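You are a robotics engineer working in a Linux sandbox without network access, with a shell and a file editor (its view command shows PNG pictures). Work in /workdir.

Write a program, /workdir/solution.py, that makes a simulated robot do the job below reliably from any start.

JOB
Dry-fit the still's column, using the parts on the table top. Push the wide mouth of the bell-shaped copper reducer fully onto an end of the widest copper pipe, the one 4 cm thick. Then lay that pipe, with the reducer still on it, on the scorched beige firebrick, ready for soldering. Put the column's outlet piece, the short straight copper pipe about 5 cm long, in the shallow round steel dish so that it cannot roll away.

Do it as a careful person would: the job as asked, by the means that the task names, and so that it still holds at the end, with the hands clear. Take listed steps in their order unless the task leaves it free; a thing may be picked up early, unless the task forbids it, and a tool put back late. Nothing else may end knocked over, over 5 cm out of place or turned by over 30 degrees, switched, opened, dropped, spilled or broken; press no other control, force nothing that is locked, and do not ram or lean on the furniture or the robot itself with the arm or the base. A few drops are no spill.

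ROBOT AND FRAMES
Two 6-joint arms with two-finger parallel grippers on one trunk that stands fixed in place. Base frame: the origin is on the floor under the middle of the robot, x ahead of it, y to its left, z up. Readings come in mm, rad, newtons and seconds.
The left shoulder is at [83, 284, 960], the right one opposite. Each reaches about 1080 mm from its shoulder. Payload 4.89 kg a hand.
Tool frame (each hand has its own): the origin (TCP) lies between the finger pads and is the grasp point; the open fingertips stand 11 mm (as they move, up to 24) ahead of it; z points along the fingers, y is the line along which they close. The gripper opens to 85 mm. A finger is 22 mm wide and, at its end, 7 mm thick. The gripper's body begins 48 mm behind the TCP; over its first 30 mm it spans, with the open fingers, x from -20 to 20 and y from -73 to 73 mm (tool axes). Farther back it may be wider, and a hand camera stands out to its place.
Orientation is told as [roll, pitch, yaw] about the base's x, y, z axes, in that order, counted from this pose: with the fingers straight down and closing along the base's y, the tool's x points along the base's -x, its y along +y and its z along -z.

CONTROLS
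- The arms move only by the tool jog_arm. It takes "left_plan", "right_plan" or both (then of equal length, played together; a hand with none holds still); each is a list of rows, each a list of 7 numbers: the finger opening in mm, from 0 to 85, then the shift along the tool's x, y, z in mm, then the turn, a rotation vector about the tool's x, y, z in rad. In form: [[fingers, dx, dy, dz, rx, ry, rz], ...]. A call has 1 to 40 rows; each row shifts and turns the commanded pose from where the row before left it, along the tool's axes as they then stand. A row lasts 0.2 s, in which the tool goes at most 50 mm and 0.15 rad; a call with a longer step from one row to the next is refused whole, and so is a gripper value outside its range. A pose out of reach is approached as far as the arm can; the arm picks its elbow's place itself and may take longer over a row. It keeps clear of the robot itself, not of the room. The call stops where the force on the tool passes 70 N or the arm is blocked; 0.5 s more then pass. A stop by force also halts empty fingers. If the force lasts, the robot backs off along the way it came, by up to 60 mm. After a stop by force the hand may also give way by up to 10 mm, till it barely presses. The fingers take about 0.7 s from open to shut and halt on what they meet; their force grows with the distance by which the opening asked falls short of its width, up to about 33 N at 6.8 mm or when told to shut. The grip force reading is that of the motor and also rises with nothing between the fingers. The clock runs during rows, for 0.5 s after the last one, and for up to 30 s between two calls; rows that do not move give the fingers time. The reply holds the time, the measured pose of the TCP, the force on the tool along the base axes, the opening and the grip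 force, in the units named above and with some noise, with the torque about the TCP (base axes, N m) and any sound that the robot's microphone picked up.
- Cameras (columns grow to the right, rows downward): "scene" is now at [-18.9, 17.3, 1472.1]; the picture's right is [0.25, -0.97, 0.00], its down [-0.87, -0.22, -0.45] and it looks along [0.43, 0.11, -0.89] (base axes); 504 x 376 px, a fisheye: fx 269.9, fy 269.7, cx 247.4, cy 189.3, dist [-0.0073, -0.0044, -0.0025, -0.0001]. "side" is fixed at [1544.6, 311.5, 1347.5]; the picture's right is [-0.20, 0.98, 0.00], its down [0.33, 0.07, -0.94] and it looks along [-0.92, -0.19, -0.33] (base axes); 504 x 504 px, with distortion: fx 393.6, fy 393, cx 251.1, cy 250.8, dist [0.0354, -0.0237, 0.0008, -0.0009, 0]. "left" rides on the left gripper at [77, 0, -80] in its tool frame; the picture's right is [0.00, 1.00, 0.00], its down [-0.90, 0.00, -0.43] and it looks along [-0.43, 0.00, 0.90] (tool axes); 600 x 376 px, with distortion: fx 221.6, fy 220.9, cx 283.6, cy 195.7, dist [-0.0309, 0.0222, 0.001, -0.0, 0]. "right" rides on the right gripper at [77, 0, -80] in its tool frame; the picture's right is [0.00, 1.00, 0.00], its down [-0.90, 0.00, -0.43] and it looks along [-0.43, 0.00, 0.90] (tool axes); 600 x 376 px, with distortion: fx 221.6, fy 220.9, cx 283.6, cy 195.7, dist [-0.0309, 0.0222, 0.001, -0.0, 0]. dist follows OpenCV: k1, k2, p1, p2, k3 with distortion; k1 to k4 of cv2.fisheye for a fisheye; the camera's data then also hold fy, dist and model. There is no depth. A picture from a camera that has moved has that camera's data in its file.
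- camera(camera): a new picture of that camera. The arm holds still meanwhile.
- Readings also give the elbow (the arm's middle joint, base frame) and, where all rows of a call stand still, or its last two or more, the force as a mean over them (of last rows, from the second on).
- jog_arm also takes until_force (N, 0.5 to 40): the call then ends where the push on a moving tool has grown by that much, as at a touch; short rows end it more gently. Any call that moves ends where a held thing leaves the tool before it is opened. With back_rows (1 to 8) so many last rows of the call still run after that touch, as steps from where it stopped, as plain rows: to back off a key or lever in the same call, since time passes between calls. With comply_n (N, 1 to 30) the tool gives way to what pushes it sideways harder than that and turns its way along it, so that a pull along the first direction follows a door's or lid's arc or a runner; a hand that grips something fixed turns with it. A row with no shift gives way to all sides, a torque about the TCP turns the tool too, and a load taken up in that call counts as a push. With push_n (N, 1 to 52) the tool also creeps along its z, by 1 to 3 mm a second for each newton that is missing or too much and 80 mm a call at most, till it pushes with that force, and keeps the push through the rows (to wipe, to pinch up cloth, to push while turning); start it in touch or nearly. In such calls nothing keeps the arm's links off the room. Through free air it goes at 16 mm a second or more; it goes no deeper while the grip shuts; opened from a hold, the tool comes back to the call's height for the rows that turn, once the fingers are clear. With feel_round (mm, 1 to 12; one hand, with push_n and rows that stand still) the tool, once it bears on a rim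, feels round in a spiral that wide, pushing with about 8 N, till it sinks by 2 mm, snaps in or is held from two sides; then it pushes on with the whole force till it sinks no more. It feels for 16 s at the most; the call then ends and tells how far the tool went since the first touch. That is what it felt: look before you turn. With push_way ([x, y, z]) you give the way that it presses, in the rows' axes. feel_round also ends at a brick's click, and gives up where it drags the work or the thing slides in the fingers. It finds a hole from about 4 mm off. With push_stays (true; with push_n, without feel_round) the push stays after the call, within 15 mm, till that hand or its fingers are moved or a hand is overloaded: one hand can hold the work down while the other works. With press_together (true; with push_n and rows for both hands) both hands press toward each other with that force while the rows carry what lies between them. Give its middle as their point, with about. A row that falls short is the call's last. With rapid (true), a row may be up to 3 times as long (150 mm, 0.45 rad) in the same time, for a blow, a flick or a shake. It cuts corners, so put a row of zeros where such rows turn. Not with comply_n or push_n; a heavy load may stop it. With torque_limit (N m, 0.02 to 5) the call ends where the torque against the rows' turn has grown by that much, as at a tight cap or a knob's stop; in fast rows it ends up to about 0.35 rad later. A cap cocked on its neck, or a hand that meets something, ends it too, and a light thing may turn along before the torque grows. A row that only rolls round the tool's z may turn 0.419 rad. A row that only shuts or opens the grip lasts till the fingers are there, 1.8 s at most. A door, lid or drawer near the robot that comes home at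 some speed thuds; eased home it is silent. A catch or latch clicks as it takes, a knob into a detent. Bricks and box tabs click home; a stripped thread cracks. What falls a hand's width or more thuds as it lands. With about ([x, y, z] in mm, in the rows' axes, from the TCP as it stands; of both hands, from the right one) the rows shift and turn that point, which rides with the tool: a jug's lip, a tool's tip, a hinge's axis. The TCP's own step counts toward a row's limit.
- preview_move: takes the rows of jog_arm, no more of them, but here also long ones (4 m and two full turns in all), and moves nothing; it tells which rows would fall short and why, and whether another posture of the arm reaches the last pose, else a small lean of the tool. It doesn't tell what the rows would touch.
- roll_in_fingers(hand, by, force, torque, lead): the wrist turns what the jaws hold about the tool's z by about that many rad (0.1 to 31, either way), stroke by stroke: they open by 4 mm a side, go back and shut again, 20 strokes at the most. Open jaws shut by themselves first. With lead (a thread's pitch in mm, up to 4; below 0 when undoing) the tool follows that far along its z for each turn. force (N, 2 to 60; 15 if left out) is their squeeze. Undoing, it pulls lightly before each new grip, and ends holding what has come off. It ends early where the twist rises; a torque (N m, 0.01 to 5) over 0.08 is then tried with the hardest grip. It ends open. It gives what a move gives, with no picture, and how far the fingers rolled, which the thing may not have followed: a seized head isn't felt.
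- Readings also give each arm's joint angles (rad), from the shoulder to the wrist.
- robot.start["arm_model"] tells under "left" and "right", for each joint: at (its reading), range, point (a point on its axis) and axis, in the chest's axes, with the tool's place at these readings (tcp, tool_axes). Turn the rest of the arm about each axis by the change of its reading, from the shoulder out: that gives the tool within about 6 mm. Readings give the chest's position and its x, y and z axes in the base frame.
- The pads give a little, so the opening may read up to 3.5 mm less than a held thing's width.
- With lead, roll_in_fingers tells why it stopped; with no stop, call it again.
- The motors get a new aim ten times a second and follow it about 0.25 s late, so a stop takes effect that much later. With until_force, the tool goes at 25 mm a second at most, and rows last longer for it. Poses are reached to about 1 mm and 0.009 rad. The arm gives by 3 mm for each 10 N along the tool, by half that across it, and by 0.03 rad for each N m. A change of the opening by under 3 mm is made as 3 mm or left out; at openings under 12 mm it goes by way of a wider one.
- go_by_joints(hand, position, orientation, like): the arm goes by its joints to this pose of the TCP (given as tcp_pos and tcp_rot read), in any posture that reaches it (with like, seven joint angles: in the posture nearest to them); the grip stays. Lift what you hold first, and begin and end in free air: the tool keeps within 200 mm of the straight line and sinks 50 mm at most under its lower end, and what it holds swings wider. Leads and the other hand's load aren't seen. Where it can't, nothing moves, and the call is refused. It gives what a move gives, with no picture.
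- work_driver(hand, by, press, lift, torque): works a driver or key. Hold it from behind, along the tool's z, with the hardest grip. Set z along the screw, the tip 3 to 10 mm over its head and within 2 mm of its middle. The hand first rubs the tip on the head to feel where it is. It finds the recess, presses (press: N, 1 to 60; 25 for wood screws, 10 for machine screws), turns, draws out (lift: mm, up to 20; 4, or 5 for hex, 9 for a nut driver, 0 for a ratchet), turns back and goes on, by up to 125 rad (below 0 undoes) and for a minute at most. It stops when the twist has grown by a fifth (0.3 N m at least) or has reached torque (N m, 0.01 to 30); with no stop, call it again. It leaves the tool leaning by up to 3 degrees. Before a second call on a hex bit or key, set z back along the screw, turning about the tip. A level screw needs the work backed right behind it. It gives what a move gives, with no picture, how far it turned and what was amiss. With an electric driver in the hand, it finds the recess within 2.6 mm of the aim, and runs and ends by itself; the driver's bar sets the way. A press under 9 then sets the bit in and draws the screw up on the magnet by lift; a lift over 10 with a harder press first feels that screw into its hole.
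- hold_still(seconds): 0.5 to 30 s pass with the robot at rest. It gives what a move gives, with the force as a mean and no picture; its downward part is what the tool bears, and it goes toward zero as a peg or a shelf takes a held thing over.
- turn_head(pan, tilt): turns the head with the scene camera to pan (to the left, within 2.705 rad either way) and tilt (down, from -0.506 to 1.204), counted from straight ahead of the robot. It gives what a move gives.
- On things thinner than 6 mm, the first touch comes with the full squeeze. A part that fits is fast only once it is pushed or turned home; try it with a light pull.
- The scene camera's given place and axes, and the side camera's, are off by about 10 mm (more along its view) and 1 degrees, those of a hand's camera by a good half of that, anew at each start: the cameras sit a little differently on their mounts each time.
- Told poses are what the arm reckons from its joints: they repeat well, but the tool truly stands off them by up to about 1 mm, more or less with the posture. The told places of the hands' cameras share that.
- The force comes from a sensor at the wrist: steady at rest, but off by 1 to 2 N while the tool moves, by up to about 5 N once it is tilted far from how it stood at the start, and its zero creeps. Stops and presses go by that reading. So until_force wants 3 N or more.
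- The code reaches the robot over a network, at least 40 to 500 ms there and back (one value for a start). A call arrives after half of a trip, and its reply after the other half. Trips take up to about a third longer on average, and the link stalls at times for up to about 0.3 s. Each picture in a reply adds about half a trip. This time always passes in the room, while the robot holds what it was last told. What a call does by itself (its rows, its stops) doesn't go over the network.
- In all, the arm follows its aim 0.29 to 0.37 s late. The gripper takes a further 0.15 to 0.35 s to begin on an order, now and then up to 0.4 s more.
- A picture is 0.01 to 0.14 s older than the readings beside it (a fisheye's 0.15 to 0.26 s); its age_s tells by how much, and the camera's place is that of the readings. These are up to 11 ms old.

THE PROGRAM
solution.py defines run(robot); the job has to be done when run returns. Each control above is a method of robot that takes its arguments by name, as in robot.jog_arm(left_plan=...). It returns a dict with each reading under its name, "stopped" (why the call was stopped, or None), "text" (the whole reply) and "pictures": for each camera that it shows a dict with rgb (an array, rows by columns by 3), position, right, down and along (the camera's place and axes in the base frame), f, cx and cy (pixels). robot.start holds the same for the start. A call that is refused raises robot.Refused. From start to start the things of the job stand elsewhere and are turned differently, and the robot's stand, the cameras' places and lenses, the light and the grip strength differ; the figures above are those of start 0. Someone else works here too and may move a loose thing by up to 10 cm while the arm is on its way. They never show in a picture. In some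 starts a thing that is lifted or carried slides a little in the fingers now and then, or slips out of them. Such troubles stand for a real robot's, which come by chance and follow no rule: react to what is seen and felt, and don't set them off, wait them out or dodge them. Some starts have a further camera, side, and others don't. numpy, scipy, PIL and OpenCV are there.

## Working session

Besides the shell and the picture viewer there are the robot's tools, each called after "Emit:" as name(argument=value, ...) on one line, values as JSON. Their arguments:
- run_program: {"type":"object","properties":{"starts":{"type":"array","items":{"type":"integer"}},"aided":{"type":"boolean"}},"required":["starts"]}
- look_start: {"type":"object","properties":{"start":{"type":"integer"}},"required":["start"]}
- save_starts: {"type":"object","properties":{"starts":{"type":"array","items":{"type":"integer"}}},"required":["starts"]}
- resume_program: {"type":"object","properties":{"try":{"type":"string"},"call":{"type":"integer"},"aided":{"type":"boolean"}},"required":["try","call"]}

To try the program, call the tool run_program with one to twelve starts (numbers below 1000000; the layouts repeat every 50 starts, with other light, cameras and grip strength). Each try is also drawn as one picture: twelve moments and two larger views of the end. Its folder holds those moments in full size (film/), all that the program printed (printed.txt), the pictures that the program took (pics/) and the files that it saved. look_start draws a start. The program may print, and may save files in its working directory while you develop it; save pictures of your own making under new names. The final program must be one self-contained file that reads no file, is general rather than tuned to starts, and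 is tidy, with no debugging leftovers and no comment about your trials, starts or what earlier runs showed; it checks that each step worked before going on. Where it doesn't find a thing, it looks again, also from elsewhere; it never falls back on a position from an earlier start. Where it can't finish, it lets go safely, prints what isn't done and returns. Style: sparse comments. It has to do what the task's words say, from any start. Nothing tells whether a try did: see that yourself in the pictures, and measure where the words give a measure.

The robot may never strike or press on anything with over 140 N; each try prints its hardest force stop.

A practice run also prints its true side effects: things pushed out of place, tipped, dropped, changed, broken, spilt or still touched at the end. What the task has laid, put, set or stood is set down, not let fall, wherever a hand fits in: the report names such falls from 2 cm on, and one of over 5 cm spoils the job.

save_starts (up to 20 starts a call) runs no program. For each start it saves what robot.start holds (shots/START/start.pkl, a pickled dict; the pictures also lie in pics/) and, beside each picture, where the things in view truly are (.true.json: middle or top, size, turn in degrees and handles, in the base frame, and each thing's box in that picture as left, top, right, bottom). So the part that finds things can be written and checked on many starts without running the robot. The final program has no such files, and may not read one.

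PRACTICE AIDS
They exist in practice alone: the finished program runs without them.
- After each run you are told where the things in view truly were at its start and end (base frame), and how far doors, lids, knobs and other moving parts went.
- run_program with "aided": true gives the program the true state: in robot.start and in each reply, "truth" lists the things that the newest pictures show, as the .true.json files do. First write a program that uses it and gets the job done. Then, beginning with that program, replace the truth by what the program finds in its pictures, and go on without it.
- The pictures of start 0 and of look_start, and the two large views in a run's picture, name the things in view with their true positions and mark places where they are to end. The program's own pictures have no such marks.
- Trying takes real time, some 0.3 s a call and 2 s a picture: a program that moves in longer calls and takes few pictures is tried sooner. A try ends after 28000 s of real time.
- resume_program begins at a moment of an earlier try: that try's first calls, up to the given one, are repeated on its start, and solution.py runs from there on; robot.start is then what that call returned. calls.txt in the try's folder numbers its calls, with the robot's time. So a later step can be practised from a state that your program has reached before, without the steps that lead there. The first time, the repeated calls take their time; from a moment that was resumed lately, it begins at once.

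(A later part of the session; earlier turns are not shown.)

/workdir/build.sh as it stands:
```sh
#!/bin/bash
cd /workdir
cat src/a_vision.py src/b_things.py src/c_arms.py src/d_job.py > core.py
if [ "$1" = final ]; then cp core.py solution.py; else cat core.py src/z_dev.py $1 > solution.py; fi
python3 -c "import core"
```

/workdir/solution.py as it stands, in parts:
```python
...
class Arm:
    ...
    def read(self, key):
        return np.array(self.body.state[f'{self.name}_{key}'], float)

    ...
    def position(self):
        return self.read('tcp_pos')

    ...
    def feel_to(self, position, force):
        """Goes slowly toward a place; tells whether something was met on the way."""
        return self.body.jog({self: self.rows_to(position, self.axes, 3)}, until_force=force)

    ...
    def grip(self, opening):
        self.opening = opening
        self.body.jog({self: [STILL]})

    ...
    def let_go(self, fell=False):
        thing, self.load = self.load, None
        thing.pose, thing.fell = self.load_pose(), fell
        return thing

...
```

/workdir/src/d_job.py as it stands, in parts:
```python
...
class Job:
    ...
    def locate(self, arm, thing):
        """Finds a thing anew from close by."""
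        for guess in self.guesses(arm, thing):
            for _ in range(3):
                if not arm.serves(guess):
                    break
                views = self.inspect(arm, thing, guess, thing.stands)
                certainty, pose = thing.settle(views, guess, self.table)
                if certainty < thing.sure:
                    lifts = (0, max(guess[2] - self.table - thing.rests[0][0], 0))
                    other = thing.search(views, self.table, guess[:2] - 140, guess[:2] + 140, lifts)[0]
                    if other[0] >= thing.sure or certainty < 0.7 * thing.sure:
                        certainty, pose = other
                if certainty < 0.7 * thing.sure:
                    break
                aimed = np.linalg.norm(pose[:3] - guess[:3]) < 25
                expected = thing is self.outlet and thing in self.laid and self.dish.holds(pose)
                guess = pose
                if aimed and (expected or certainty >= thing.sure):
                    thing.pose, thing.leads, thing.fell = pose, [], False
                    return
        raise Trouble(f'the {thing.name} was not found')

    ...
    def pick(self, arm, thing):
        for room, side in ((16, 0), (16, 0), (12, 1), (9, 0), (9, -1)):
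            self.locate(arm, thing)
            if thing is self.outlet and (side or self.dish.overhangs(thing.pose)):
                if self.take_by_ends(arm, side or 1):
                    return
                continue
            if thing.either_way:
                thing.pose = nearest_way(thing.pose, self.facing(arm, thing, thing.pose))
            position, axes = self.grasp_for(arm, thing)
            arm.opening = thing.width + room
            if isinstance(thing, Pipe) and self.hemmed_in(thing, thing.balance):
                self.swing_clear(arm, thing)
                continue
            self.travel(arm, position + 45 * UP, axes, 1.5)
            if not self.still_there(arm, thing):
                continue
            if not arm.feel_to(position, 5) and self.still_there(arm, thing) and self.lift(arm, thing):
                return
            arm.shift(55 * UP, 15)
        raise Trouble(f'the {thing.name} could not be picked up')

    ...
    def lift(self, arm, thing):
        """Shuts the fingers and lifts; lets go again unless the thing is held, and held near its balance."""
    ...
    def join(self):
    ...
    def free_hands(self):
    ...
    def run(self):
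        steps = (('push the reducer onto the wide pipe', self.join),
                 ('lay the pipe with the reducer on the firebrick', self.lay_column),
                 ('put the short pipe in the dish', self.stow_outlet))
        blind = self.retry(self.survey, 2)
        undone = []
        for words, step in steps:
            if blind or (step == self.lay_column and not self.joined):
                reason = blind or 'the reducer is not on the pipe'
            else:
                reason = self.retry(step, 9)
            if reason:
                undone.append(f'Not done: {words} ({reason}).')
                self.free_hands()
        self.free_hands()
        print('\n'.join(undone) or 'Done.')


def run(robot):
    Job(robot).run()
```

```bash
cd /workdir; for r in 037_start163 036_start151 036_start153 036_start160; do echo == $r; awk '/injected pipe/{f=1} f' runs/$r/log.txt | grep "see_load right\|lift right\|holds_level" | cut -c1-140; done; echo; grep -h "lift .* wide pipe" runs/03[3-7]*/log.txt | cut -c1-100 | head -40
```

```text
== 037_start163
 245.4    53 see_load right -> True [25.2, -0.1, 2.8, 179.9, 1.1]
 245.4    53 holds_level right -> True [600.9, -426.9, 1012.4, 89.6, -0.1]
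 245.4    53 lift right pipe with the reducer -> True gap 40.3 gf 41.9 F [0.4, 0.9, -4.8] T [-0.16, 0.09, -0.01]
 245.4    53 see_load right -> True [25.2, -0.1, 2.8, 179.9, 1.0]
 248.7    53 see_load right -> True [25.2, -0.1, 2.5, 179.8, 0.8]
 251.8    53 see_load right -> True [25.2, -0.0, 3.1, 179.7, 1.6]
 255.1    54 see_load right -> True [25.2, -0.1, 2.9, 179.9, 1.1]
== 036_start151
 364.4    64 see_load right -> True [24.8, -0.0, 2.6, 179.7, 1.1]
 364.4    64 holds_level right -> True [700.4, -254.4, 1010.7, 90.3, 0.3]
 364.4    64 lift right pipe with the reducer -> True gap 40.4 gf 41.4 F [-0.9, 0.0, -6.3] T [-0.03, -0.14, 0.0]
 364.4    65 see_load right -> True [24.8, -0.0, 2.6, 179.7, 1.1]
 369.0    65 see_load right -> True [24.8, -0.1, 1.6, 180.0, -0.1]
 372.5    65 see_load right -> True [24.8, -0.1, 2.1, 179.9, 0.6]
 376.4    65 see_load right -> True [24.8, -0.0, 2.3, 180.0, 0.2]
== 036_start153
 261.6    63 see_load right -> True [26.2, 0.2, 2.9, -180.3, 0.9]
 261.6    63 holds_level right -> True [598.2, -337.5, 1010.7, 90.0, -0.3]
 261.6    63 lift right pipe with the reducer -> True gap 40.3 gf 35.5 F [0.0, -0.1, -5.2] T [0.02, -0.01, 0.03]
 261.6    63 see_load right -> True [26.2, 0.2, 3.0, -180.4, 1.1]
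 264.0    63 see_load right -> True [26.2, 0.2, 3.0, -180.4, 1.2]
 266.6    63 see_load right -> True [26.2, 0.2, 3.0, -180.4, 1.0]
 269.5    63 see_load right -> True [26.2, 0.1, 2.8, -180.3, 0.8]
== 036_start160
 255.9    65 see_load right -> True [24.0, -0.0, 1.2, -179.8, -0.0]
 255.9    65 holds_level right -> True [644.3, -243.8, 1012.7, 91.8, 1.9]
 255.9    65 lift right pipe with the reducer -> True gap 40.5 gf 29.1 F [0.4, 0.0, -5.4] T [-0.02, 0.04, 0.0]
 255.9    65 see_load right -> True [24.0, -0.0, 1.2, -179.8, -0.0]
 258.4    65 see_load right -> True [24.0, -0.0, 1.0, -179.8, -0.0]
 260.9    66 see_load right -> True [24.0, -0.1, 1.2, -179.7, -0.1]
 263.9    66 see_load right -> True [24.0, 0.0, 1.6, -179.6, 0.2]

 106.6    49 lift right wide pipe -> True gap 40.4 gf 40.7 F [-0.6, -0.1, -4.4] T [-0.01, -0.17, 0.0
  98.1    51 lift right wide pipe -> True gap 40.8 gf 33.9 F [-0.1, -0.2, -3.5] T [0.04, -0.02, -0.0
  83.7    47 lift right wide pipe -> True gap 40.5 gf 28.6 F [0.4, 0.1, -4.8] T [0.0, -0.03, -0.02]
 101.2    48 lift right wide pipe -> True gap 40.3 gf 41.3 F [0.6, 1.6, -3.4] T [-0.22, 0.04, -0.07]
  92.8    47 lift right wide pipe -> True gap 40.3 gf 40.3 F [0.8, 0.0, -3.9] T [0.02, 0.08, 0.01]
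  97.3    51 lift right wide pipe -> True gap 40.7 gf 30.6 F [0.4, 0.0, -4.5] T [-0.02, 0.0, 0.0]
 105.2    47 lift right wide pipe -> True gap 40.3 gf 37.3 F [0.3, 0.1, -3.6] T [0.0, 0.04, -0.01]
 110.2    48 lift right wide pipe -> True gap 40.5 gf 41.3 F [-0.5, -0.3, -4.5] T [0.02, -0.15, 0.02
 113.4    49 TROUBLE in lift the wide pipe slipped out of the fingers
 151.3    54 lift right wide pipe -> True gap 40.5 gf 40.0 F [-0.5, 0.7, -3.9] T [-0.07, -0.09, -0.0
 106.0    51 lift right wide pipe -> True gap 40.4 gf 39.7 F [-0.1, 0.4, -4.0] T [-0.06, -0.06, -0.0
  97.8    57 lift right wide pipe -> True gap 40.5 gf 42.0 F [-0.2, 0.0, -3.4] T [0.02, -0.08, -0.01
  85.2    56 lift right wide pipe -> True gap 40.3 gf 35.6 F [0.0, -0.1, -5.7] T [0.02, -0.11, 0.05]
  95.3    53 lift right wide pipe -> True gap 40.8 gf 42.7 F [-0.3, -0.1, -4.0] T [0.03, -0.11, 0.02
 165.4    55 lift right wide pipe -> True gap 40.4 gf 42.9 F [0.5, 0.1, -3.5] T [-0.03, 0.02, 0.03]
  90.4    52 lift right wide pipe -> True gap 40.4 gf 43.8 F [0.5, -0.5, -4.0] T [0.07, 0.01, 0.02]
  85.3    47 TROUBLE in lift the wide pipe slipped out of the fingers
 116.9    53 lift right wide pipe -> True gap 40.9 gf 31.0 F [-0.5, -0.5, -5.3] T [0.06, -0.18, 0.03
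 186.6    55 lift right wide pipe -> True gap 40.9 gf 30.8 F [-0.5, -0.4, -5.0] T [0.03, -0.17, -0.0
  98.6    50 lift right wide pipe -> True gap 40.3 gf 33.5 F [-0.9, 0.9, -3.8] T [-0.16, -0.16, -0.0
  96.5    50 lift right wide pipe -> True gap 40.5 gf 39.1 F [-0.3, 0.2, -4.6] T [-0.03, -0.11, -0.0
 111.2    58 TROUBLE in lift the wide pipe slipped out of the fingers
 155.9    64 lift right wide pipe -> True gap 40.5 gf 41.6 F [-0.2, -0.3, -4.2] T [0.03, -0.09, 0.0]
 106.8    47 lift right wide pipe -> True gap 40.4 gf 41.0 F [-0.9, 0.0, -5.1] T [-0.02, -0.23, 0.0]
 164.0    52 lift right wide pipe -> True gap 41.2 gf 40.9 F [-0.6, 0.5, -4.6] T [-0.06, -0.08, -0.0
 248.7    58 lift right wide pipe -> True gap 40.8 gf 40.5 F [-0.8, 0.8, -4.8] T [-0.09, -0.09, -0.0
  99.8    50 lift right wide pipe -> True gap 40.7 gf 35.6 F [0.5, -0.5, -5.8] T [0.09, -0.05, 0.03]
 141.2    55 lift right wide pipe -> True gap 41.0 gf 35.5 F [0.4, -0.7, -6.9] T [0.25, -0.09, 0.09]
  95.5    53 lift right wide pipe -> True gap 40.5 gf 28.9 F [0.2, 0.6, -5.1] T [-0.05, -0.06, -0.03
 138.2    58 lift right wide pipe -> True gap 40.5 gf 28.9 F [0.9, 0.1, -4.3] T [0.08, 0.11, 0.02]
  99.0    48 lift right wide pipe -> True gap 40.3 gf 42.1 F [0.7, 1.0, -3.5] T [-0.17, 0.06, -0.03]
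 145.7    53 lift right wide pipe -> True gap 40.3 gf 41.5 F [0.2, 0.4, -3.4] T [-0.02, 0.02, 0.02]
  90.0    45 lift right wide pipe -> True gap 40.4 gf 43.9 F [0.5, -0.2, -3.5] T [0.03, 0.01, 0.0]
  85.2    46 lift right wide pipe -> True gap 40.3 gf 30.6 F [-0.4, -0.5, -6.0] T [0.05, -0.18, 0.01
  97.5    43 lift right wide pipe -> True gap 40.3 gf 33.6 F [-0.4, 0.6, -3.5] T [-0.11, -0.05, -0.0
 185.5    44 lift right wide pipe -> True gap 40.3 gf 33.7 F [-1.0, 0.4, -3.3] T [-0.05, -0.15, -0.0
  98.1    46 lift right wide pipe -> True gap 40.3 gf 41.8 F [0.9, 0.8, -3.4] T [-0.11, 0.1, -0.04]
```

```bash
cd /workdir; python3 - <<'E'
p='src/d_job.py'; s=open(p).read()
a="""            arm.feel_to(position, 5)
            arm.let_go(fell=True)
        arm.grip(opening)
"""
b="""            for _ in range(3):
                if arm.position[2] > position[2] + 6:
                    arm.feel_to(position, 5)
            arm.let_go(fell=True)
        arm.grip(opening)
"""
assert s.count(a)==1; s=s.replace(a,b)
a="""        self.free_hands()
        print('\\n'.join(undone) or 'Done.')
"""
b="""        self.free_hands()
        if self.joined and not self.body.snapped:
            undone.append('Not done: keep the reducer fast on the pipe (it was heard to come loose).')
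        print('\\n'.join(undone) or 'Done.')
"""
assert s.count(a)==1; s=s.replace(a,b)
open(p,'w').write(s)
E
./build.sh final; awk 'length>120' solution.py; grep -n "open(\|pickle\|truth\|import " solution.py; cp solution.py tmp/final_038.py; cat src/a_vision.py
```

```text
6:import cv2
7:import numpy as np
8:from scipy.ndimage import gaussian_filter1d
9:from scipy.spatial.transform import Rotation as Rot
"""Dry-fits the still's column: reducer onto the wide pipe, pipe onto the firebrick, outlet piece into the dish.

Things are found by matching their outlines to the edges in several pictures of the hand cameras.
A pose is (x, y, z, yaw, rise): a thing's middle and the way its axis points. Units: mm, rad, N.
"""
import cv2
import numpy as np
from scipy.ndimage import gaussian_filter1d
from scipy.spatial.transform import Rotation as Rot

UP = np.array([0., 0., 1.])
F32 = np.float32
BLURS = (0.6, 1.3, 2.6, 5.0)
RANDOM = np.random.default_rng(0)


class Trouble(Exception):
    """A step did not work out."""


# ---------------------------------------------------------------- geometry

def unit(vector):
    return vector / np.maximum(np.linalg.norm(vector, axis=-1, keepdims=True), 1e-9)


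def wrap(angle):
    return (angle + np.pi) % (2 * np.pi) - np.pi


def direction(yaw, rise=0.):
    yaw, rise = np.broadcast_arrays(yaw, rise)
    return np.stack([np.cos(yaw) * np.cos(rise), np.sin(yaw) * np.cos(rise), np.sin(rise)], -1)


def axis_of(pose):
    return direction(pose[..., 3], pose[..., 4])


def pose_of(centre, axis):
    x, y, z = np.moveaxis(unit(axis), -1, 0)
    return np.concatenate([centre, np.stack([np.arctan2(y, x), np.arcsin(np.clip(z, -1, 1))], -1)], -1)


def shifted(pose, distance):
    return pose + np.r_[distance * axis_of(pose), 0, 0]


def turned_round(pose):
    return pose_of(pose[:3], -axis_of(pose))


def frame(axis, up):
    side = unit(np.cross(up, axis))
    return np.c_[axis, side, np.cross(axis, side)]


def upright(yaw, lean=0.):
    """Tool axes, fingers down, the camera behind; a positive lean raises the camera's side."""
    return Rot.from_euler('yz', [lean, yaw]).as_matrix() @ np.diag([-1., 1., -1.])


def grid(*ranges):
    return np.stack(np.meshgrid(*ranges, indexing='ij'), -1).reshape(-1, len(ranges)).astype(float)


def climb(merit, start, spread, rounds=8, count=140):
    """Cross-entropy search for the highest merit near the start."""
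    best, spread = np.array(start, float), np.asarray(spread, float)
    root = np.eye(len(best))
    for _ in range(rounds):
        steps = RANDOM.standard_normal((count, len(best))) @ root.T
        steps[0] = 0
        elite = steps[np.argsort(-merit(best + steps * spread))[:count // 7]]
        best = best + elite.mean(0) * spread
        root = np.linalg.cholesky(0.45 * root @ root.T + 0.55 * elite.T @ elite / len(elite) + 1e-9 * np.eye(len(best)))
    return best


# ---------------------------------------------------------------- pictures

def blur(image, sigma):
    return cv2.GaussianBlur(image, (0, 0), sigma)


def undistort(picture):
    lens = np.array([[picture['f'], 0, picture['cx']], [0, picture.get('fy', picture['f']), picture['cy']], [0, 0, 1]])
    rgb = np.ascontiguousarray(picture['rgb'], dtype=F32)
    distortion = np.array(picture.get('dist', np.zeros(5)), float)
    maps = cv2.initUndistortRectifyMap(lens, distortion, None, lens, rgb.shape[1::-1], cv2.CV_32FC1)
    return cv2.remap(rgb, *maps, cv2.INTER_CUBIC, borderMode=cv2.BORDER_REPLICATE), lens


def edge_field(rgb):
    """Thin edges as a double-angle vector field, nearly independent of their contrast."""
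    smooth = blur(rgb, 0.8)
    grey = smooth.mean(2, keepdims=True)
    smooth = grey + 1.8 * (smooth - grey)
    gx, gy = (cv2.Sobel(smooth, cv2.CV_32F, i, 1 - i) / 8 for i in (1, 0))
    xx, yy, xy = (gx * gx).mean(2), (gy * gy).mean(2), (gx * gy).mean(2)
    power = xx + yy + 1e-6
    size = np.sqrt(power)
    around = blur(size, 2.0)
    ridge = np.clip((size - 0.9 * around) / (0.5 * around + 1.2), 0, 1)
    return np.dstack([(xx - yy) / power * ridge, 2 * xy / power * ridge])


class View:
    """An undistorted picture with its camera's place; hulls are convex things that block the sight."""

    def __init__(self, rgb, lens, position, axes, hulls=()):
        self.rgb, self.lens, self.position, self.axes = rgb, lens, position, axes
        self.free = np.zeros(rgb.shape[:2], F32)
        self.free[4:-4, 4:-4] = 1
        for hull in hulls:
            hull = hull[self.local(hull)[:, 2] > 20]
            if len(hull) > 2:
                cv2.fillConvexPoly(self.free, cv2.convexHull(np.round(self.project(hull)).astype(np.int32)), 0)
        self.edges = edge_field(rgb) * self.free[..., None]
        self.fields = {}

    def field(self, level):
        if level not in self.fields:
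            edges = blur(self.edges, BLURS[level]) * np.hypot(1, 1.1 * BLURS[level])
            edges /= np.sqrt(0.6 + (edges ** 2).sum(2, keepdims=True))
            self.fields[level] = np.dstack([edges * self.free[..., None], self.free]).astype(F32)
        return self.fields[level]

    def local(self, points):
        return (points - self.position) @ self.axes

    def pixels(self, x, y, z):
        (fx, _, cx), (_, fy, cy), _ = self.lens.tolist()
        ahead = np.maximum(z, 20)
        return np.where(z > 20, fx * x / ahead + cx, -9), fy * y / ahead + cy

    def project(self, points):
        return np.stack(self.pixels(*np.moveaxis(self.local(points), -1, 0)), -1)

    def covers(self, points, size):
        x, y, z = self.local(points).T
        height, width = self.free.shape
        return ((z > -size) & (x * x + y * y + z * z < (450 + size) ** 2)
                & (np.abs(x) < 0.5 * width / self.lens[0, 0] * z + 1.7 * size)
                & (np.abs(y) < 0.5 * height / self.lens[1, 1] * z + 1.4 * size))

    def colours(self, points):
        u, v = np.clip(self.project(points), 0, np.array(self.free.shape[::-1]) - 1).astype(int).T
        return self.rgb[v, u][self.free[v, u] > 0]

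    def evidence(self, points, tangents, level):
        """How well edges run along the tangents at the points (camera's axes), and which points are in sight."""
        (x, y, z), (tx, ty, tz) = points, tangents
        u, v = (np.clip(w, -9, 9e3).astype(F32) for w in self.pixels(x, y, z))
        got = cv2.remap(self.field(level), u, v, cv2.INTER_LINEAR)
        du, dv = tx * z - x * tz, ty * z - y * tz
        return (got[..., 0] * (dv * dv - du * du) - 2 * got[..., 1] * du * dv) / (du * du + dv * dv + 1e-6), got[..., 2]


def table_height(views, low, high):
    """The level at which the agreement of the views, laid flat, peaks."""
    x, y = np.meshgrid(np.arange(300, 1100, 3.), np.arange(-800, 800, 3.))
    details = []
    for view in views:
        detail = blur(view.rgb, 1.2) - blur(view.rgb, 3.5)
        details.append(detail * (blur(view.free, 3) ** 6 / np.sqrt(blur((detail ** 2).sum(2), 5) + 9))[..., None])

    def agreement(z):
        places = np.dstack([x, y, np.full_like(x, z)])
        flats = [cv2.remap(detail, np.clip(view.project(places), -9, 9e3).astype(F32), None, cv2.INTER_LINEAR)
                 for view, detail in zip(views, details)]
        return (sum(flats) ** 2).sum() / sum((flat ** 2).sum() + 1e-6 for flat in flats)

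    heights = np.arange(low, high, 6.)
    scores = np.array([agreement(z) for z in heights])
    peak = heights[np.argmax(scores - gaussian_filter1d(scores, 4, mode='nearest'))]
    return max(peak + np.arange(-6, 7, 1.5), key=agreement)


# ---------------------------------------------------------------- outlines

class Turned:
    """Outline of a body of revolution: sides (s0, r0, s1, r1, weight) and rims (s, r, facing, weight)."""

    def __init__(self, spacing, sides=(), rims=()):
        rows = []
        for s0, r0, s1, r1, weight in sides:
            count = max(1, round(abs(s1 - s0) / spacing))
            for t, side in grid((np.arange(count) + 0.5) / count, (-1, 1)):
                rows.append((s0 + t * (s1 - s0), r0 + t * (r1 - r0), (r1 - r0) / (s1 - s0), side, weight))
        self.sides = np.array(rows, F32).reshape(-1, 5).T
        rows = []
        for s, r, facing, weight in rims:
            angles = np.linspace(0, 2 * np.pi, 2 * max(3, round(np.pi * r / spacing)), endpoint=False)
            rows += [(s, r, np.cos(angle), np.sin(angle), facing, weight) for angle in angles]
        self.rims = np.array(rows, F32).reshape(-1, 6).T
        self.size = max(np.hypot(*part[:2]).max(initial=0) for part in (self.sides, self.rims))

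    def outline(self, centre, axis, _up):
        along = -(centre * axis).sum(1, keepdims=True)
        toward = -centre - along * axis
        away = np.linalg.norm(toward, axis=1, keepdims=True) + 1e-3
        axis, near, aside = (w.T[..., None] for w in (axis, toward / away, np.cross(axis, toward / away)))
        s, r, slope, side, weight = self.sides
        cos = (r + slope * (along - s)) / away
        out = cos * near + side * np.sqrt(np.maximum(1 - cos * cos, 0)) * aside
        limbs = s * axis + r * out, axis + slope * out, weight * (np.abs(cos) < 1)
        s, r, cos, sin, facing, weight = self.rims
        seen = (facing * (along - s) > 0) | (cos * away > r)
        rings = s * axis + r * cos * near + r * sin * aside, cos * aside - sin * near, weight * seen
        points, tangents, weights = (np.concatenate(pair, -1) for pair in zip(limbs, rings))
        return points + centre.T[..., None], tangents, weights


class Wire:
    """Outline of straight edges, each a pair of points (along the axis, across it, up)."""

    def __init__(self, spacing, edges):
        points, tangents = [], []
        for a, b in np.array(edges, float):
            count = max(2, round(np.linalg.norm(b - a) / spacing))
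            points += [a + (b - a) * (i + 0.5) / count for i in range(count)]
            tangents += [unit(b - a)] * count
        self.points, self.tangents = np.array(points, F32).T, np.array(tangents, F32).T
        self.size = np.linalg.norm(self.points, axis=0).max()

    def outline(self, centre, axis, up):
        axes = np.stack([axis, np.cross(up, axis), np.broadcast_to(up, axis.shape)], -1)
        points, tangents = (np.moveaxis(axes @ w, 1, 0) for w in (self.points, self.tangents))
        return points + centre.T[..., None], tangents, np.ones(points.shape[1:], F32)


def match(views, shape, poses, level=1):
    """Share of the outline that the views bear out; edges at points of negative weight count against it."""
    poses = np.atleast_2d(poses)
    centres, axes = poses[:, :3], axis_of(poses)
    found, seen, whole = np.zeros((3, len(poses)))
    for view in views:
        near = np.nonzero(view.covers(centres, shape.size))[0]
        for first in range(0, len(near), 2000):
            some = near[first:first + 2000]
            local = view.local(centres[some]), axes[some] @ view.axes, UP @ view.axes
            points, tangents, weights = shape.outline(*(w.astype(F32) for w in local))
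            edge, free = view.evidence(points, tangents, level)
            found[some] += (np.where(weights < 0, np.maximum(edge, 0), edge) * weights).sum(1)
            weights = np.maximum(weights, 0)
            seen[some] += (free * weights).sum(1)
            whole[some] = np.maximum(whole[some], weights.sum(1))
    return found / (seen + 0.5 * whole + 1e-6)


def refine(views, shape, start, spread, levels=(2, 1, 0), doubt=np.inf, lowest=-np.inf):
    """The pose near the start that fits best; the lowest height keeps it off its mirror image."""
    def merit(poses, level):
        cost = 0.01 * (((poses - start) / doubt) ** 2).sum(1) + 0.1 * np.maximum(lowest - poses[:, 2], 0)
        return match(views, shape, poses, level) - cost

    pose = start
    for i, level in enumerate(levels):
        pose = climb(lambda poses: merit(poses, level), pose, np.array(spread) * 0.5 ** i)
    return pose


# ---------------------------------------------------------------- the gripper as its own camera sees it

# Edges of one fully open finger and of the palm, in the tool's frame.
HALF_GRIPPER = np.array([
    ((11, 43.5, 7.2), (11, 48.4, 7.2)), ((11, 49.1, -25), (11, 49.1, 5)), ((-11, 42.7, -26), (-11, 42.7, 5)),
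    ((8, 42.6, 10.1), (-8, 42.6, 10.1)), ((11, 44.1, -25), (11, 44.1, 5)), ((11, 44, -26.8), (11, 48.4, -26.8)),
    ((9, 54.2, -25), (9, 54.2, -7)), ((13.5, 7.5, -50.2), (13.5, 13.7, -50.2)),
    ((13.5, 1, -51.8), (13.5, 6, -50.5)), ((13.5, 14.3, -50.7), (13.5, 14.3, -52.7))])
GRIPPER = Wire(1, np.r_[HALF_GRIPPER, HALF_GRIPPER * [1, -1, 1]])


def true_mount(view):
    """A hand camera's place and axes in the tool's frame, corrected by where it sees the open fingers."""
    points, tangents = view.local(GRIPPER.points.T).T, view.axes.T @ GRIPPER.tangents

    def merit(fixes, level):
        back = Rot.from_rotvec(-fixes[:, 3:]).as_matrix()
        seen = (np.moveaxis(back @ w, 1, 0) for w in (points - fixes[:, :3, None], tangents))
        return view.evidence(*seen, level)[0].mean(1) - 0.004 * ((fixes[:, 3:] / 0.007) ** 2).sum(1)

    fixes = grid(range(-22, 23, 2), range(-22, 23, 2), range(-24, 25, 3), [0], [0], [0])
    fix = fixes[np.argmax(merit(fixes, 2))]
    for level, scale in ((2, 1), (1, 0.6), (0, 0.4)):
        fix = climb(lambda tried: merit(tried, level), fix, scale * np.array([1.5, 1.5, 2, 0.008, 0.008, 0.008]), 15)
    if merit(fix[None], 0)[0] < 0.35:
        return view.position, view.axes
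    return view.position + view.axes @ fix[:3], view.axes @ Rot.from_rotvec(fix[3:]).as_matrix()


def fingertip(gap):
    """How far the fingertips stand ahead of the TCP at this opening."""
    return 24.3 - 13.3 * (max(gap, 0) / 85) ** 2.1


def gripper_hulls(gap):
    half, tip = gap / 2, fingertip(gap)
    finger = [grid((-12, 12), (half - 0.5, half + 8), (tip - 38, tip + 0.5)),
              grid((-10, 10), (half + 2, half + 13), (tip - 40, tip - 9)),
              np.r_[grid((-17, 17), (half + 1, half + 32), (tip - 40, tip - 50)), grid((-19, 19), (8, 58), [-75])]]
    return [grid((-20, 20), (-40, 40), (-51, -70))] + [hull * [1, side, 1] for hull in finger for side in (-1, 1)]
```

Emit:
run_program(starts=[233,236,237,211,218,220,223,228,241,245])

```text
start 233: the program ran to its end; ended at 317 s after 163 calls; force stops 0; side effects: none; picture: runs/038_start233/film.png
truly, at the start (base frame, mm): wide copper pipe middle [703.0, -12.0, 911.0], turned -94.0 degrees; firebrick top [600.0, -380.0, 922.0], turned 90.0 degrees; short copper pipe middle [864.0, 230.0, 898.0], turned -5.0 degrees; steel parts dish middle [577.0, 504.0, 912.0], turned 88.0 degrees; medium copper pipe middle [626.0, 242.0, 901.0], turned -23.0 degrees; copper tee middle [726.0, 463.0, 909.0], turned -40.0 degrees; ninth bend of the large copper sheet middle [727.0, 361.0, 890.0], turned to -0.0 degrees (shut 0.0, open 45.0); tenth bend of the large copper sheet middle [727.0, 418.0, 890.0], turned to -0.0 degrees (shut 0.0, open 45.0); copper tee middle [752.0, 442.0, 902.0], turned -35.0 degrees; eighth bend of the large copper sheet middle [727.0, 304.0, 890.0], turned to 0.0 degrees (shut 0.0, open 45.0); eleventh bend of the large copper sheet middle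 [727.0, 475.0, 890.0], turned to -0.0 degrees (shut 0.0, open 45.0); 29 cm thin copper pipe middle [688.0, 204.0, 898.0], turned -22.0 degrees; seventh bend of the large copper sheet middle [727.0, 248.0, 890.0], turned to 0.0 degrees (shut 0.0, open 45.0); twelfth bend of the large copper sheet middle [727.0, 531.0, 890.0], turned to -0.0 degrees (shut 0.0, open 45.0); shallow copper elbow middle [817.0, 383.0, 900.0], turned -158.0 degrees; large copper sheet middle [728.0, 191.0, 890.0], turned 90.0 degrees
truly, at the end (base frame, mm): wide copper pipe middle [598.0, -378.0, 942.0], turned 0.0 degrees; firebrick top [600.0, -380.0, 922.0], turned 90.0 degrees; short copper pipe middle [576.0, 502.0, 912.0], turned -4.0 degrees; steel parts dish middle [577.0, 504.0, 912.0], turned 88.0 degrees; firebrick middle [600.0, -380.0, 906.0], turned 90.0 degrees; copper reducer coupling middle [599.0, -218.0, 942.0], turned 0.0 degrees; copper tee middle [729.0, 461.0, 909.0], turned -39.0 degrees; tenth bend of the large copper sheet middle [727.0, 418.0, 890.0], turned to -0.0 degrees (shut 0.0, open 45.0); eleventh bend of the large copper sheet middle [727.0, 475.0, 890.0], turned to -0.0 degrees (shut 0.0, open 45.0); medium copper pipe middle [626.0, 242.0, 901.0], turned -23.0 degrees; copper tee middle [752.0, 442.0, 902.0], turned -35.0 degrees; ninth bend of the large copper sheet middle [727.0, 361.0, 890.0], turned to -0.0 degrees (shut 0.0, open 45.0); twelfth bend of the large copper sheet middle [727.0, 531.0, 890.0], turned to -0.0 degrees (shut 0.0, open 45.0); eighth bend of the large copper sheet middle [727.0, 304.0, 890.0], turned to -0.0 degrees (shut 0.0, open 45.0); flat copper ring middle [558.0, 676.0, 890.0], turned 90.0 degrees; seventh bend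 of the large copper sheet middle [727.0, 248.0, 890.0], turned to 0.0 degrees (shut 0.0, open 45.0)
truly, parts that move: ninth bend of the large copper sheet turns from 0 (shut) to 45 (open) degrees: -0 at the start, -0 to -0 on the way, -0 at the end; tenth bend of the large copper sheet turns from 0 (shut) to 45 (open) degrees: -0 at the start, -0 to -0 on the way, -0 at the end; eighth bend of the large copper sheet turns from 0 (shut) to 45 (open) degrees: 0 at the start, 0 to 0 on the way, -0 at the end; eleventh bend of the large copper sheet turns from 0 (shut) to 45 (open) degrees: -0 at the start, -0 to -0 on the way, -0 at the end; seventh bend of the large copper sheet turns from 0 (shut) to 45 (open) degrees: 0 at the start, 0 to 0 on the way, 0 at the end; twelfth bend of the large copper sheet turns from 0 (shut) to 45 (open) degrees: -0 at the start, -0 to -0 on the way, -0 at the end; sixth bend of the large copper sheet turns from 0 (shut) to 45 (open) degrees: 0 at the start, 0 to 0 on the way, 0 at the end; fifth bend of the large copper sheet turns from 0 (shut) to 45 (open) degrees: -0 at the start, -0 to -0 on the way, -0 at the end
Done.

start 236: the program ran to its end; ended at 533 s after 374 calls; force stops 0; side effects: none; picture: runs/038_start236/film.png
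truly, at the start (base frame, mm): wide copper pipe middle [703.0, -13.0, 911.0], turned -94.0 degrees; firebrick top [600.0, -380.0, 922.0], turned 90.0 degrees; short copper pipe middle [864.0, 230.0, 898.0], turned -5.0 degrees; steel parts dish middle [576.0, 484.0, 912.0], turned -177.0 degrees; medium copper pipe middle [626.0, 242.0, 901.0], turned -23.0 degrees; 29 cm thin copper pipe middle [688.0, 204.0, 898.0], turned -22.0 degrees; eighth bend of the large copper sheet middle [728.0, 304.0, 890.0], turned to -0.0 degrees (shut 0.0, open 45.0); ninth bend of the large copper sheet middle [728.0, 361.0, 890.0], turned to -0.0 degrees (shut 0.0, open 45.0); seventh bend of the large copper sheet middle [728.0, 247.0, 890.0], turned to 0.0 degrees (shut 0.0, open 45.0); tenth bend of the large copper sheet middle [728.0, 418.0, 890.0], turned to -0.0 degrees (shut 0.0, open 45.0); large copper sheet middle [728.0, 191.0, 890.0], turned 90.0 degrees; copper tee middle [727.0, 463.0, 909.0], turned -40.0 degrees; copper tee middle [752.0, 442.0, 902.0], turned -35.0 degrees; firebrick middle [600.0, -380.0, 906.0], turned 90.0 degrees; eleventh bend of the large copper sheet middle [728.0, 474.0, 890.0], turned to -0.0 degrees (shut 0.0, open 45.0); sixth bend of the large copper sheet middle [728.0, 134.0, 890.0], turned to 0.0 degrees (shut 0.0, open 45.0)
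truly, at the end (base frame, mm): wide copper pipe middle [601.0, -383.0, 942.0], turned 180.0 degrees; firebrick top [600.0, -380.0, 922.0], turned 90.0 degrees; short copper pipe middle [576.0, 484.0, 912.0], turned -4.0 degrees; steel parts dish middle [576.0, 484.0, 912.0], turned -177.0 degrees; firebrick middle [600.0, -380.0, 906.0], turned 90.0 degrees; copper reducer coupling middle [601.0, -222.0, 942.0], turned 0.0 degrees; copper tee middle [729.0, 461.0, 909.0], turned -39.0 degrees; tenth bend of the large copper sheet middle [728.0, 417.0, 890.0], turned to -0.0 degrees (shut 0.0, open 45.0); eleventh bend of the large copper sheet middle [728.0, 474.0, 890.0], turned to -0.0 degrees (shut 0.0, open 45.0); medium copper pipe middle [626.0, 242.0, 902.0], turned -23.0 degrees; copper tee middle [752.0, 441.0, 902.0], turned -35.0 degrees; ninth bend of the large copper sheet middle [728.0, 361.0, 890.0], turned to 0.0 degrees (shut 0.0, open 45.0); twelfth bend of the large copper sheet middle [728.0, 531.0, 890.0], turned to 0.0 degrees (shut 0.0, open 45.0); eighth bend of the large copper sheet middle [728.0, 304.0, 890.0], turned to -0.0 degrees (shut 0.0, open 45.0); flat copper ring middle [558.0, 676.0, 890.0], turned 90.0 degrees; 29 cm thin copper pipe middle [679.0, 208.0, 899.0], turned -25.0 degrees
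truly, parts that move: eighth bend of the large copper sheet turns from 0 (shut) to 45 (open) degrees: -0 at the start, -0 to -0 on the way, -0 at the end; ninth bend of the large copper sheet turns from 0 (shut) to 45 (open) degrees: -0 at the start, -0 to -0 on the way, 0 at the end; seventh bend of the large copper sheet turns from 0 (shut) to 45 (open) degrees: 0 at the start, 0 to 0 on the way, 0 at the end; tenth bend of the large copper sheet turns from 0 (shut) to 45 (open) degrees: -0 at the start, -0 to -0 on the way, -0 at the end; eleventh bend of the large copper sheet turns from 0 (shut) to 45 (open) degrees: -0 at the start, -0 to -0 on the way, -0 at the end; sixth bend of the large copper sheet turns from 0 (shut) to 45 (open) degrees: 0 at the start, 0 to 0 on the way, 0 at the end; fifth bend of the large copper sheet turns from 0 (shut) to 45 (open) degrees: -0 at the start, -0 to -0 on the way, 0 at the end; fourth bend of the large copper sheet turns from 0 (shut) to 45 (open) degrees: -0 at the start, -0 to -0 on the way, -0 at the end
Done.

start 237: the program ran to its end; ended at 292 s after 183 calls; force stops 0; side effects: none; picture: runs/038_start237/film.png
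truly, at the start (base frame, mm): wide copper pipe middle [703.0, -13.0, 911.0], turned -94.0 degrees; firebrick top [600.0, -380.0, 922.0], turned 90.0 degrees; short copper pipe middle [864.0, 230.0, 898.0], turned -5.0 degrees; steel parts dish middle [580.0, 465.0, 912.0], turned 98.0 degrees; firebrick middle [600.0, -380.0, 906.0], turned 90.0 degrees; first bend of the large copper sheet middle [728.0, -150.0, 890.0], turned to -0.0 degrees (shut 0.0, open 45.0); second bend of the large copper sheet middle [728.0, -93.0, 890.0], turned to -0.0 degrees (shut 0.0, open 45.0); medium copper pipe middle [626.0, 242.0, 901.0], turned -23.0 degrees; third bend of the large copper sheet middle [728.0, -36.0, 890.0], turned to 0.0 degrees (shut 0.0, open 45.0); 29 cm thin copper pipe middle [688.0, 204.0, 898.0], turned -22.0 degrees; fourth bend of the large copper sheet middle [728.0, 21.0, 890.0], turned to -0.0 degrees (shut 0.0, open 45.0); eighth bend of the large copper sheet middle [728.0, 304.0, 890.0], turned to -0.0 degrees (shut 0.0, open 45.0); seventh bend of the large copper sheet middle [728.0, 247.0, 890.0], turned to 0.0 degrees (shut 0.0, open 45.0); ninth bend of the large copper sheet middle [728.0, 361.0, 890.0], turned to -0.0 degrees (shut 0.0, open 45.0); large copper sheet middle [728.0, 191.0, 890.0], turned 90.0 degrees; tenth bend of the large copper sheet middle [728.0, 418.0, 890.0], turned to -0.0 degrees (shut 0.0, open 45.0)
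truly, at the end (base frame, mm): wide copper pipe middle [600.0, -377.0, 942.0], turned 0.0 degrees; firebrick top [600.0, -380.0, 922.0], turned 90.0 degrees; short copper pipe middle [581.0, 464.0, 912.0], turned -6.0 degrees; steel parts dish middle [580.0, 465.0, 912.0], turned 98.0 degrees; firebrick middle [600.0, -380.0, 906.0], turned 90.0 degrees; copper reducer coupling middle [600.0, -217.0, 942.0], turned 0.0 degrees; copper tee middle [727.0, 463.0, 909.0], turned -40.0 degrees; tenth bend of the large copper sheet middle [728.0, 418.0, 890.0], turned to -0.0 degrees (shut 0.0, open 45.0); eleventh bend of the large copper sheet middle [728.0, 474.0, 890.0], turned to -0.0 degrees (shut 0.0, open 45.0); copper tee middle [752.0, 442.0, 902.0], turned -35.0 degrees; medium copper pipe middle [626.0, 242.0, 901.0], turned -23.0 degrees; ninth bend of the large copper sheet middle [728.0, 361.0, 890.0], turned to -0.0 degrees (shut 0.0, open 45.0); twelfth bend of the large copper sheet middle [728.0, 531.0, 890.0], turned to -0.0 degrees (shut 0.0, open 45.0); eighth bend of the large copper sheet middle [728.0, 304.0, 890.0], turned to -0.0 degrees (shut 0.0, open 45.0); flat copper ring middle [558.0, 676.0, 890.0], turned 90.0 degrees; seventh bend of the large copper sheet middle [728.0, 247.0, 890.0], turned to 0.0 degrees (shut 0.0, open 45.0)
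truly, parts that move: first bend of the large copper sheet turns from 0 (shut) to 45 (open) degrees: -0 at the start, -0 to -0 on the way, -0 at the end; second bend of the large copper sheet turns from 0 (shut) to 45 (open) degrees: -0 at the start, -0 to -0 on the way, -0 at the end; third bend of the large copper sheet turns from 0 (shut) to 45 (open) degrees: 0 at the start, 0 to 0 on the way, 0 at the end; fourth bend of the large copper sheet turns from 0 (shut) to 45 (open) degrees: -0 at the start, -0 to -0 on the way, -0 at the end; eighth bend of the large copper sheet turns from 0 (shut) to 45 (open) degrees: -0 at the start, -0 to -0 on the way, -0 at the end; seventh bend of the large copper sheet turns from 0 (shut) to 45 (open) degrees: 0 at the start, 0 to 0 on the way, 0 at the end; ninth bend of the large copper sheet turns from 0 (shut) to 45 (open) degrees: -0 at the start, -0 to -0 on the way, -0 at the end; tenth bend of the large copper sheet turns from 0 (shut) to 45 (open) degrees: -0 at the start, -0 to -0 on the way, -0 at the end
Done.

start 211: the program ran to its end; ended at 300 s after 165 calls; force stops 0; side effects: none; picture: runs/038_start211/film.png
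truly, at the start (base frame, mm): wide copper pipe middle [703.0, 37.0, 911.0], turned -94.0 degrees; firebrick top [600.0, -330.0, 922.0], turned 90.0 degrees; short copper pipe middle [864.0, 280.0, 898.0], turned -5.0 degrees; steel parts dish middle [589.0, 505.0, 912.0], turned -85.0 degrees; medium copper pipe middle [626.0, 292.0, 901.0], turned -23.0 degrees; 29 cm thin copper pipe middle [688.0, 254.0, 898.0], turned -22.0 degrees; large copper sheet middle [728.0, 241.0, 890.0], turned 90.0 degrees; seventh bend of the large copper sheet middle [728.0, 297.0, 890.0], turned to 0.0 degrees (shut 0.0, open 45.0); sixth bend of the large copper sheet middle [728.0, 184.0, 890.0], turned to 0.0 degrees (shut 0.0, open 45.0); eighth bend of the large copper sheet middle [728.0, 354.0, 890.0], turned to -0.0 degrees (shut 0.0, open 45.0); fifth bend of the large copper sheet middle [728.0, 127.0, 890.0], turned to -0.0 degrees (shut 0.0, open 45.0); ninth bend of the large copper sheet middle [728.0, 411.0, 890.0], turned to -0.0 degrees (shut 0.0, open 45.0); copper reducer coupling middle [774.0, 114.0, 911.0], turned -109.0 degrees; fourth bend of the large copper sheet middle [728.0, 71.0, 890.0], turned to -0.0 degrees (shut 0.0, open 45.0)
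truly, at the end (base frame, mm): wide copper pipe middle [599.0, -326.0, 942.0], turned 0.0 degrees; firebrick top [600.0, -330.0, 922.0], turned 90.0 degrees; short copper pipe middle [589.0, 505.0, 912.0], turned -5.0 degrees; steel parts dish middle [589.0, 505.0, 912.0], turned -85.0 degrees; firebrick middle [600.0, -330.0, 906.0], turned 90.0 degrees; medium copper pipe middle [626.0, 292.0, 902.0], turned -23.0 degrees; ninth bend of the large copper sheet middle [728.0, 410.0, 890.0], turned to -0.0 degrees (shut 0.0, open 45.0); tenth bend of the large copper sheet middle [728.0, 467.0, 890.0], turned to -0.0 degrees (shut 0.0, open 45.0); copper tee middle [729.0, 510.0, 909.0], turned -39.0 degrees; eighth bend of the large copper sheet middle [728.0, 354.0, 890.0], turned to -0.0 degrees (shut 0.0, open 45.0); copper tee middle [752.0, 491.0, 902.0], turned -35.0 degrees; eleventh bend of the large copper sheet middle [728.0, 524.0, 890.0], turned to 0.0 degrees (shut 0.0, open 45.0); 29 cm thin copper pipe middle [688.0, 254.0, 899.0], turned -22.0 degrees; copper reducer coupling middle [599.0, -166.0, 942.0], turned 0.0 degrees; seventh bend of the large copper sheet middle [728.0, 297.0, 890.0], turned to 0.0 degrees (shut 0.0, open 45.0); twelfth bend of the large copper sheet middle [728.0, 581.0, 890.0], turned to -0.0 degrees (shut 0.0, open 45.0)
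truly, parts that move: seventh bend of the large copper sheet turns from 0 (shut) to 45 (open) degrees: 0 at the start, 0 to 0 on the way, 0 at the end; sixth bend of the large copper sheet turns from 0 (shut) to 45 (open) degrees: 0 at the start, 0 to 0 on the way, 0 at the end; eighth bend of the large copper sheet turns from 0 (shut) to 45 (open) degrees: -0 at the start, -0 to -0 on the way, -0 at the end; fifth bend of the large copper sheet turns from 0 (shut) to 45 (open) degrees: -0 at the start, -0 to -0 on the way, -0 at the end; ninth bend of the large copper sheet turns from 0 (shut) to 45 (open) degrees: -0 at the start, -0 to -0 on the way, -0 at the end; fourth bend of the large copper sheet turns from 0 (shut) to 45 (open) degrees: -0 at the start, -0 to -0 on the way, 0 at the end; third bend of the large copper sheet turns from 0 (shut) to 45 (open) degrees: 0 at the start, 0 to 0 on the way, -0 at the end; kitchen scale tare button slides from 0 (shut) to 2 (open) mm: -0 at the start, -0 to -0 on the way, -0 at the end
Done.

start 218: the program ran to its end; ended at 278 s after 169 calls; force stops 0; side effects: none; picture: runs/038_start218/film.png
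truly, at the start (base frame, mm): wide copper pipe middle [703.0, -63.0, 911.0], turned -94.0 degrees; firebrick top [600.0, -430.0, 922.0], turned 90.0 degrees; short copper pipe middle [864.0, 180.0, 898.0], turned -5.0 degrees; steel parts dish middle [563.0, 415.0, 912.0], turned -178.0 degrees; medium copper pipe middle [626.0, 192.0, 901.0], turned -23.0 degrees; firebrick middle [600.0, -430.0, 906.0], turned 90.0 degrees; first bend of the large copper sheet middle [728.0, -200.0, 890.0], turned to -0.0 degrees (shut 0.0, open 45.0); 29 cm thin copper pipe middle [688.0, 154.0, 898.0], turned -22.0 degrees; second bend of the large copper sheet middle [728.0, -143.0, 890.0], turned to -0.0 degrees (shut 0.0, open 45.0); third bend of the large copper sheet middle [728.0, -86.0, 890.0], turned to 0.0 degrees (shut 0.0, open 45.0); large copper sheet middle [728.0, 141.0, 890.0], turned 90.0 degrees; seventh bend of the large copper sheet middle [728.0, 197.0, 890.0], turned to 0.0 degrees (shut 0.0, open 45.0); sixth bend of the large copper sheet middle [728.0, 84.0, 890.0], turned to 0.0 degrees (shut 0.0, open 45.0); eighth bend of the large copper sheet middle [728.0, 254.0, 890.0], turned to -0.0 degrees (shut 0.0, open 45.0); fourth bend of the large copper sheet middle [728.0, -29.0, 890.0], turned to -0.0 degrees (shut 0.0, open 45.0); fifth bend of the large copper sheet middle [728.0, 27.0, 890.0], turned to -0.0 degrees (shut 0.0, open 45.0)
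truly, at the end (base frame, mm): wide copper pipe middle [599.0, -428.0, 942.0], turned 0.0 degrees; firebrick top [600.0, -430.0, 922.0], turned 90.0 degrees; short copper pipe middle [563.0, 415.0, 912.0], turned -6.0 degrees; steel parts dish middle [563.0, 415.0, 912.0], turned -178.0 degrees; firebrick middle [600.0, -430.0, 906.0], turned 90.0 degrees; copper reducer coupling middle [599.0, -268.0, 942.0], turned 0.0 degrees; copper tee middle [729.0, 411.0, 909.0], turned -39.0 degrees; eleventh bend of the large copper sheet middle [728.0, 424.0, 890.0], turned to -0.0 degrees (shut 0.0, open 45.0); twelfth bend of the large copper sheet middle [728.0, 481.0, 890.0], turned to -0.0 degrees (shut 0.0, open 45.0); flat copper ring middle [558.0, 626.0, 890.0], turned 90.0 degrees; tenth bend of the large copper sheet middle [728.0, 368.0, 890.0], turned to -0.0 degrees (shut 0.0, open 45.0); copper tee middle [752.0, 392.0, 902.0], turned -36.0 degrees; ninth bend of the large copper sheet middle [728.0, 311.0, 890.0], turned to -0.0 degrees (shut 0.0, open 45.0); medium copper pipe middle [626.0, 192.0, 902.0], turned -23.0 degrees; eighth bend of the large copper sheet middle [728.0, 254.0, 890.0], turned to -0.0 degrees (shut 0.0, open 45.0); right-angle copper elbow middle [819.0, 419.0, 900.0], turned 28.0 degrees
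truly, parts that move: first bend of the large copper sheet turns from 0 (shut) to 45 (open) degrees: -0 at the start, -0 to -0 on the way, -0 at the end; second bend of the large copper sheet turns from 0 (shut) to 45 (open) degrees: -0 at the start, -0 to -0 on the way, -0 at the end; third bend of the large copper sheet turns from 0 (shut) to 45 (open) degrees: 0 at the start, 0 to 0 on the way, 0 at the end; seventh bend of the large copper sheet turns from 0 (shut) to 45 (open) degrees: 0 at the start, 0 to 0 on the way, 0 at the end; sixth bend of the large copper sheet turns from 0 (shut) to 45 (open) degrees: 0 at the start, 0 to 0 on the way, 0 at the end; eighth bend of the large copper sheet turns from 0 (shut) to 45 (open) degrees: -0 at the start, -0 to -0 on the way, -0 at the end; fourth bend of the large copper sheet turns from 0 (shut) to 45 (open) degrees: -0 at the start, -0 to -0 on the way, -0 at the end; fifth bend of the large copper sheet turns from 0 (shut) to 45 (open) degrees: -0 at the start, -0 to -0 on the way, -0 at the end
Done.

start 220: the program ran to its end; ended at 348 s after 166 calls; force stops 0; side effects: none; picture: runs/038_start220/film.png
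truly, at the start (base frame, mm): wide copper pipe middle [653.0, -13.0, 911.0], turned -94.0 degrees; firebrick top [550.0, -380.0, 922.0], turned 90.0 degrees; short copper pipe middle [814.0, 230.0, 898.0], turned -5.0 degrees; steel parts dish middle [535.0, 468.0, 912.0], turned -166.0 degrees; first bend of the large copper sheet middle [678.0, -150.0, 890.0], turned to -0.0 degrees (shut 0.0, open 45.0); second bend of the large copper sheet middle [678.0, -93.0, 890.0], turned to -0.0 degrees (shut 0.0, open 45.0); third bend of the large copper sheet middle [678.0, -36.0, 890.0], turned to 0.0 degrees (shut 0.0, open 45.0); medium copper pipe middle [576.0, 242.0, 901.0], turned -23.0 degrees; firebrick middle [550.0, -380.0, 906.0], turned 90.0 degrees; fourth bend of the large copper sheet middle [678.0, 21.0, 890.0], turned to -0.0 degrees (shut 0.0, open 45.0); 29 cm thin copper pipe middle [638.0, 204.0, 898.0], turned -22.0 degrees; copper reducer coupling middle [724.0, 64.0, 911.0], turned -109.0 degrees; fifth bend of the large copper sheet middle [678.0, 77.0, 890.0], turned to -0.0 degrees (shut 0.0, open 45.0); eighth bend of the large copper sheet middle [678.0, 304.0, 890.0], turned to -0.0 degrees (shut 0.0, open 45.0); seventh bend of the large copper sheet middle [678.0, 247.0, 890.0], turned to 0.0 degrees (shut 0.0, open 45.0); ninth bend of the large copper sheet middle [678.0, 361.0, 890.0], turned to -0.0 degrees (shut 0.0, open 45.0)
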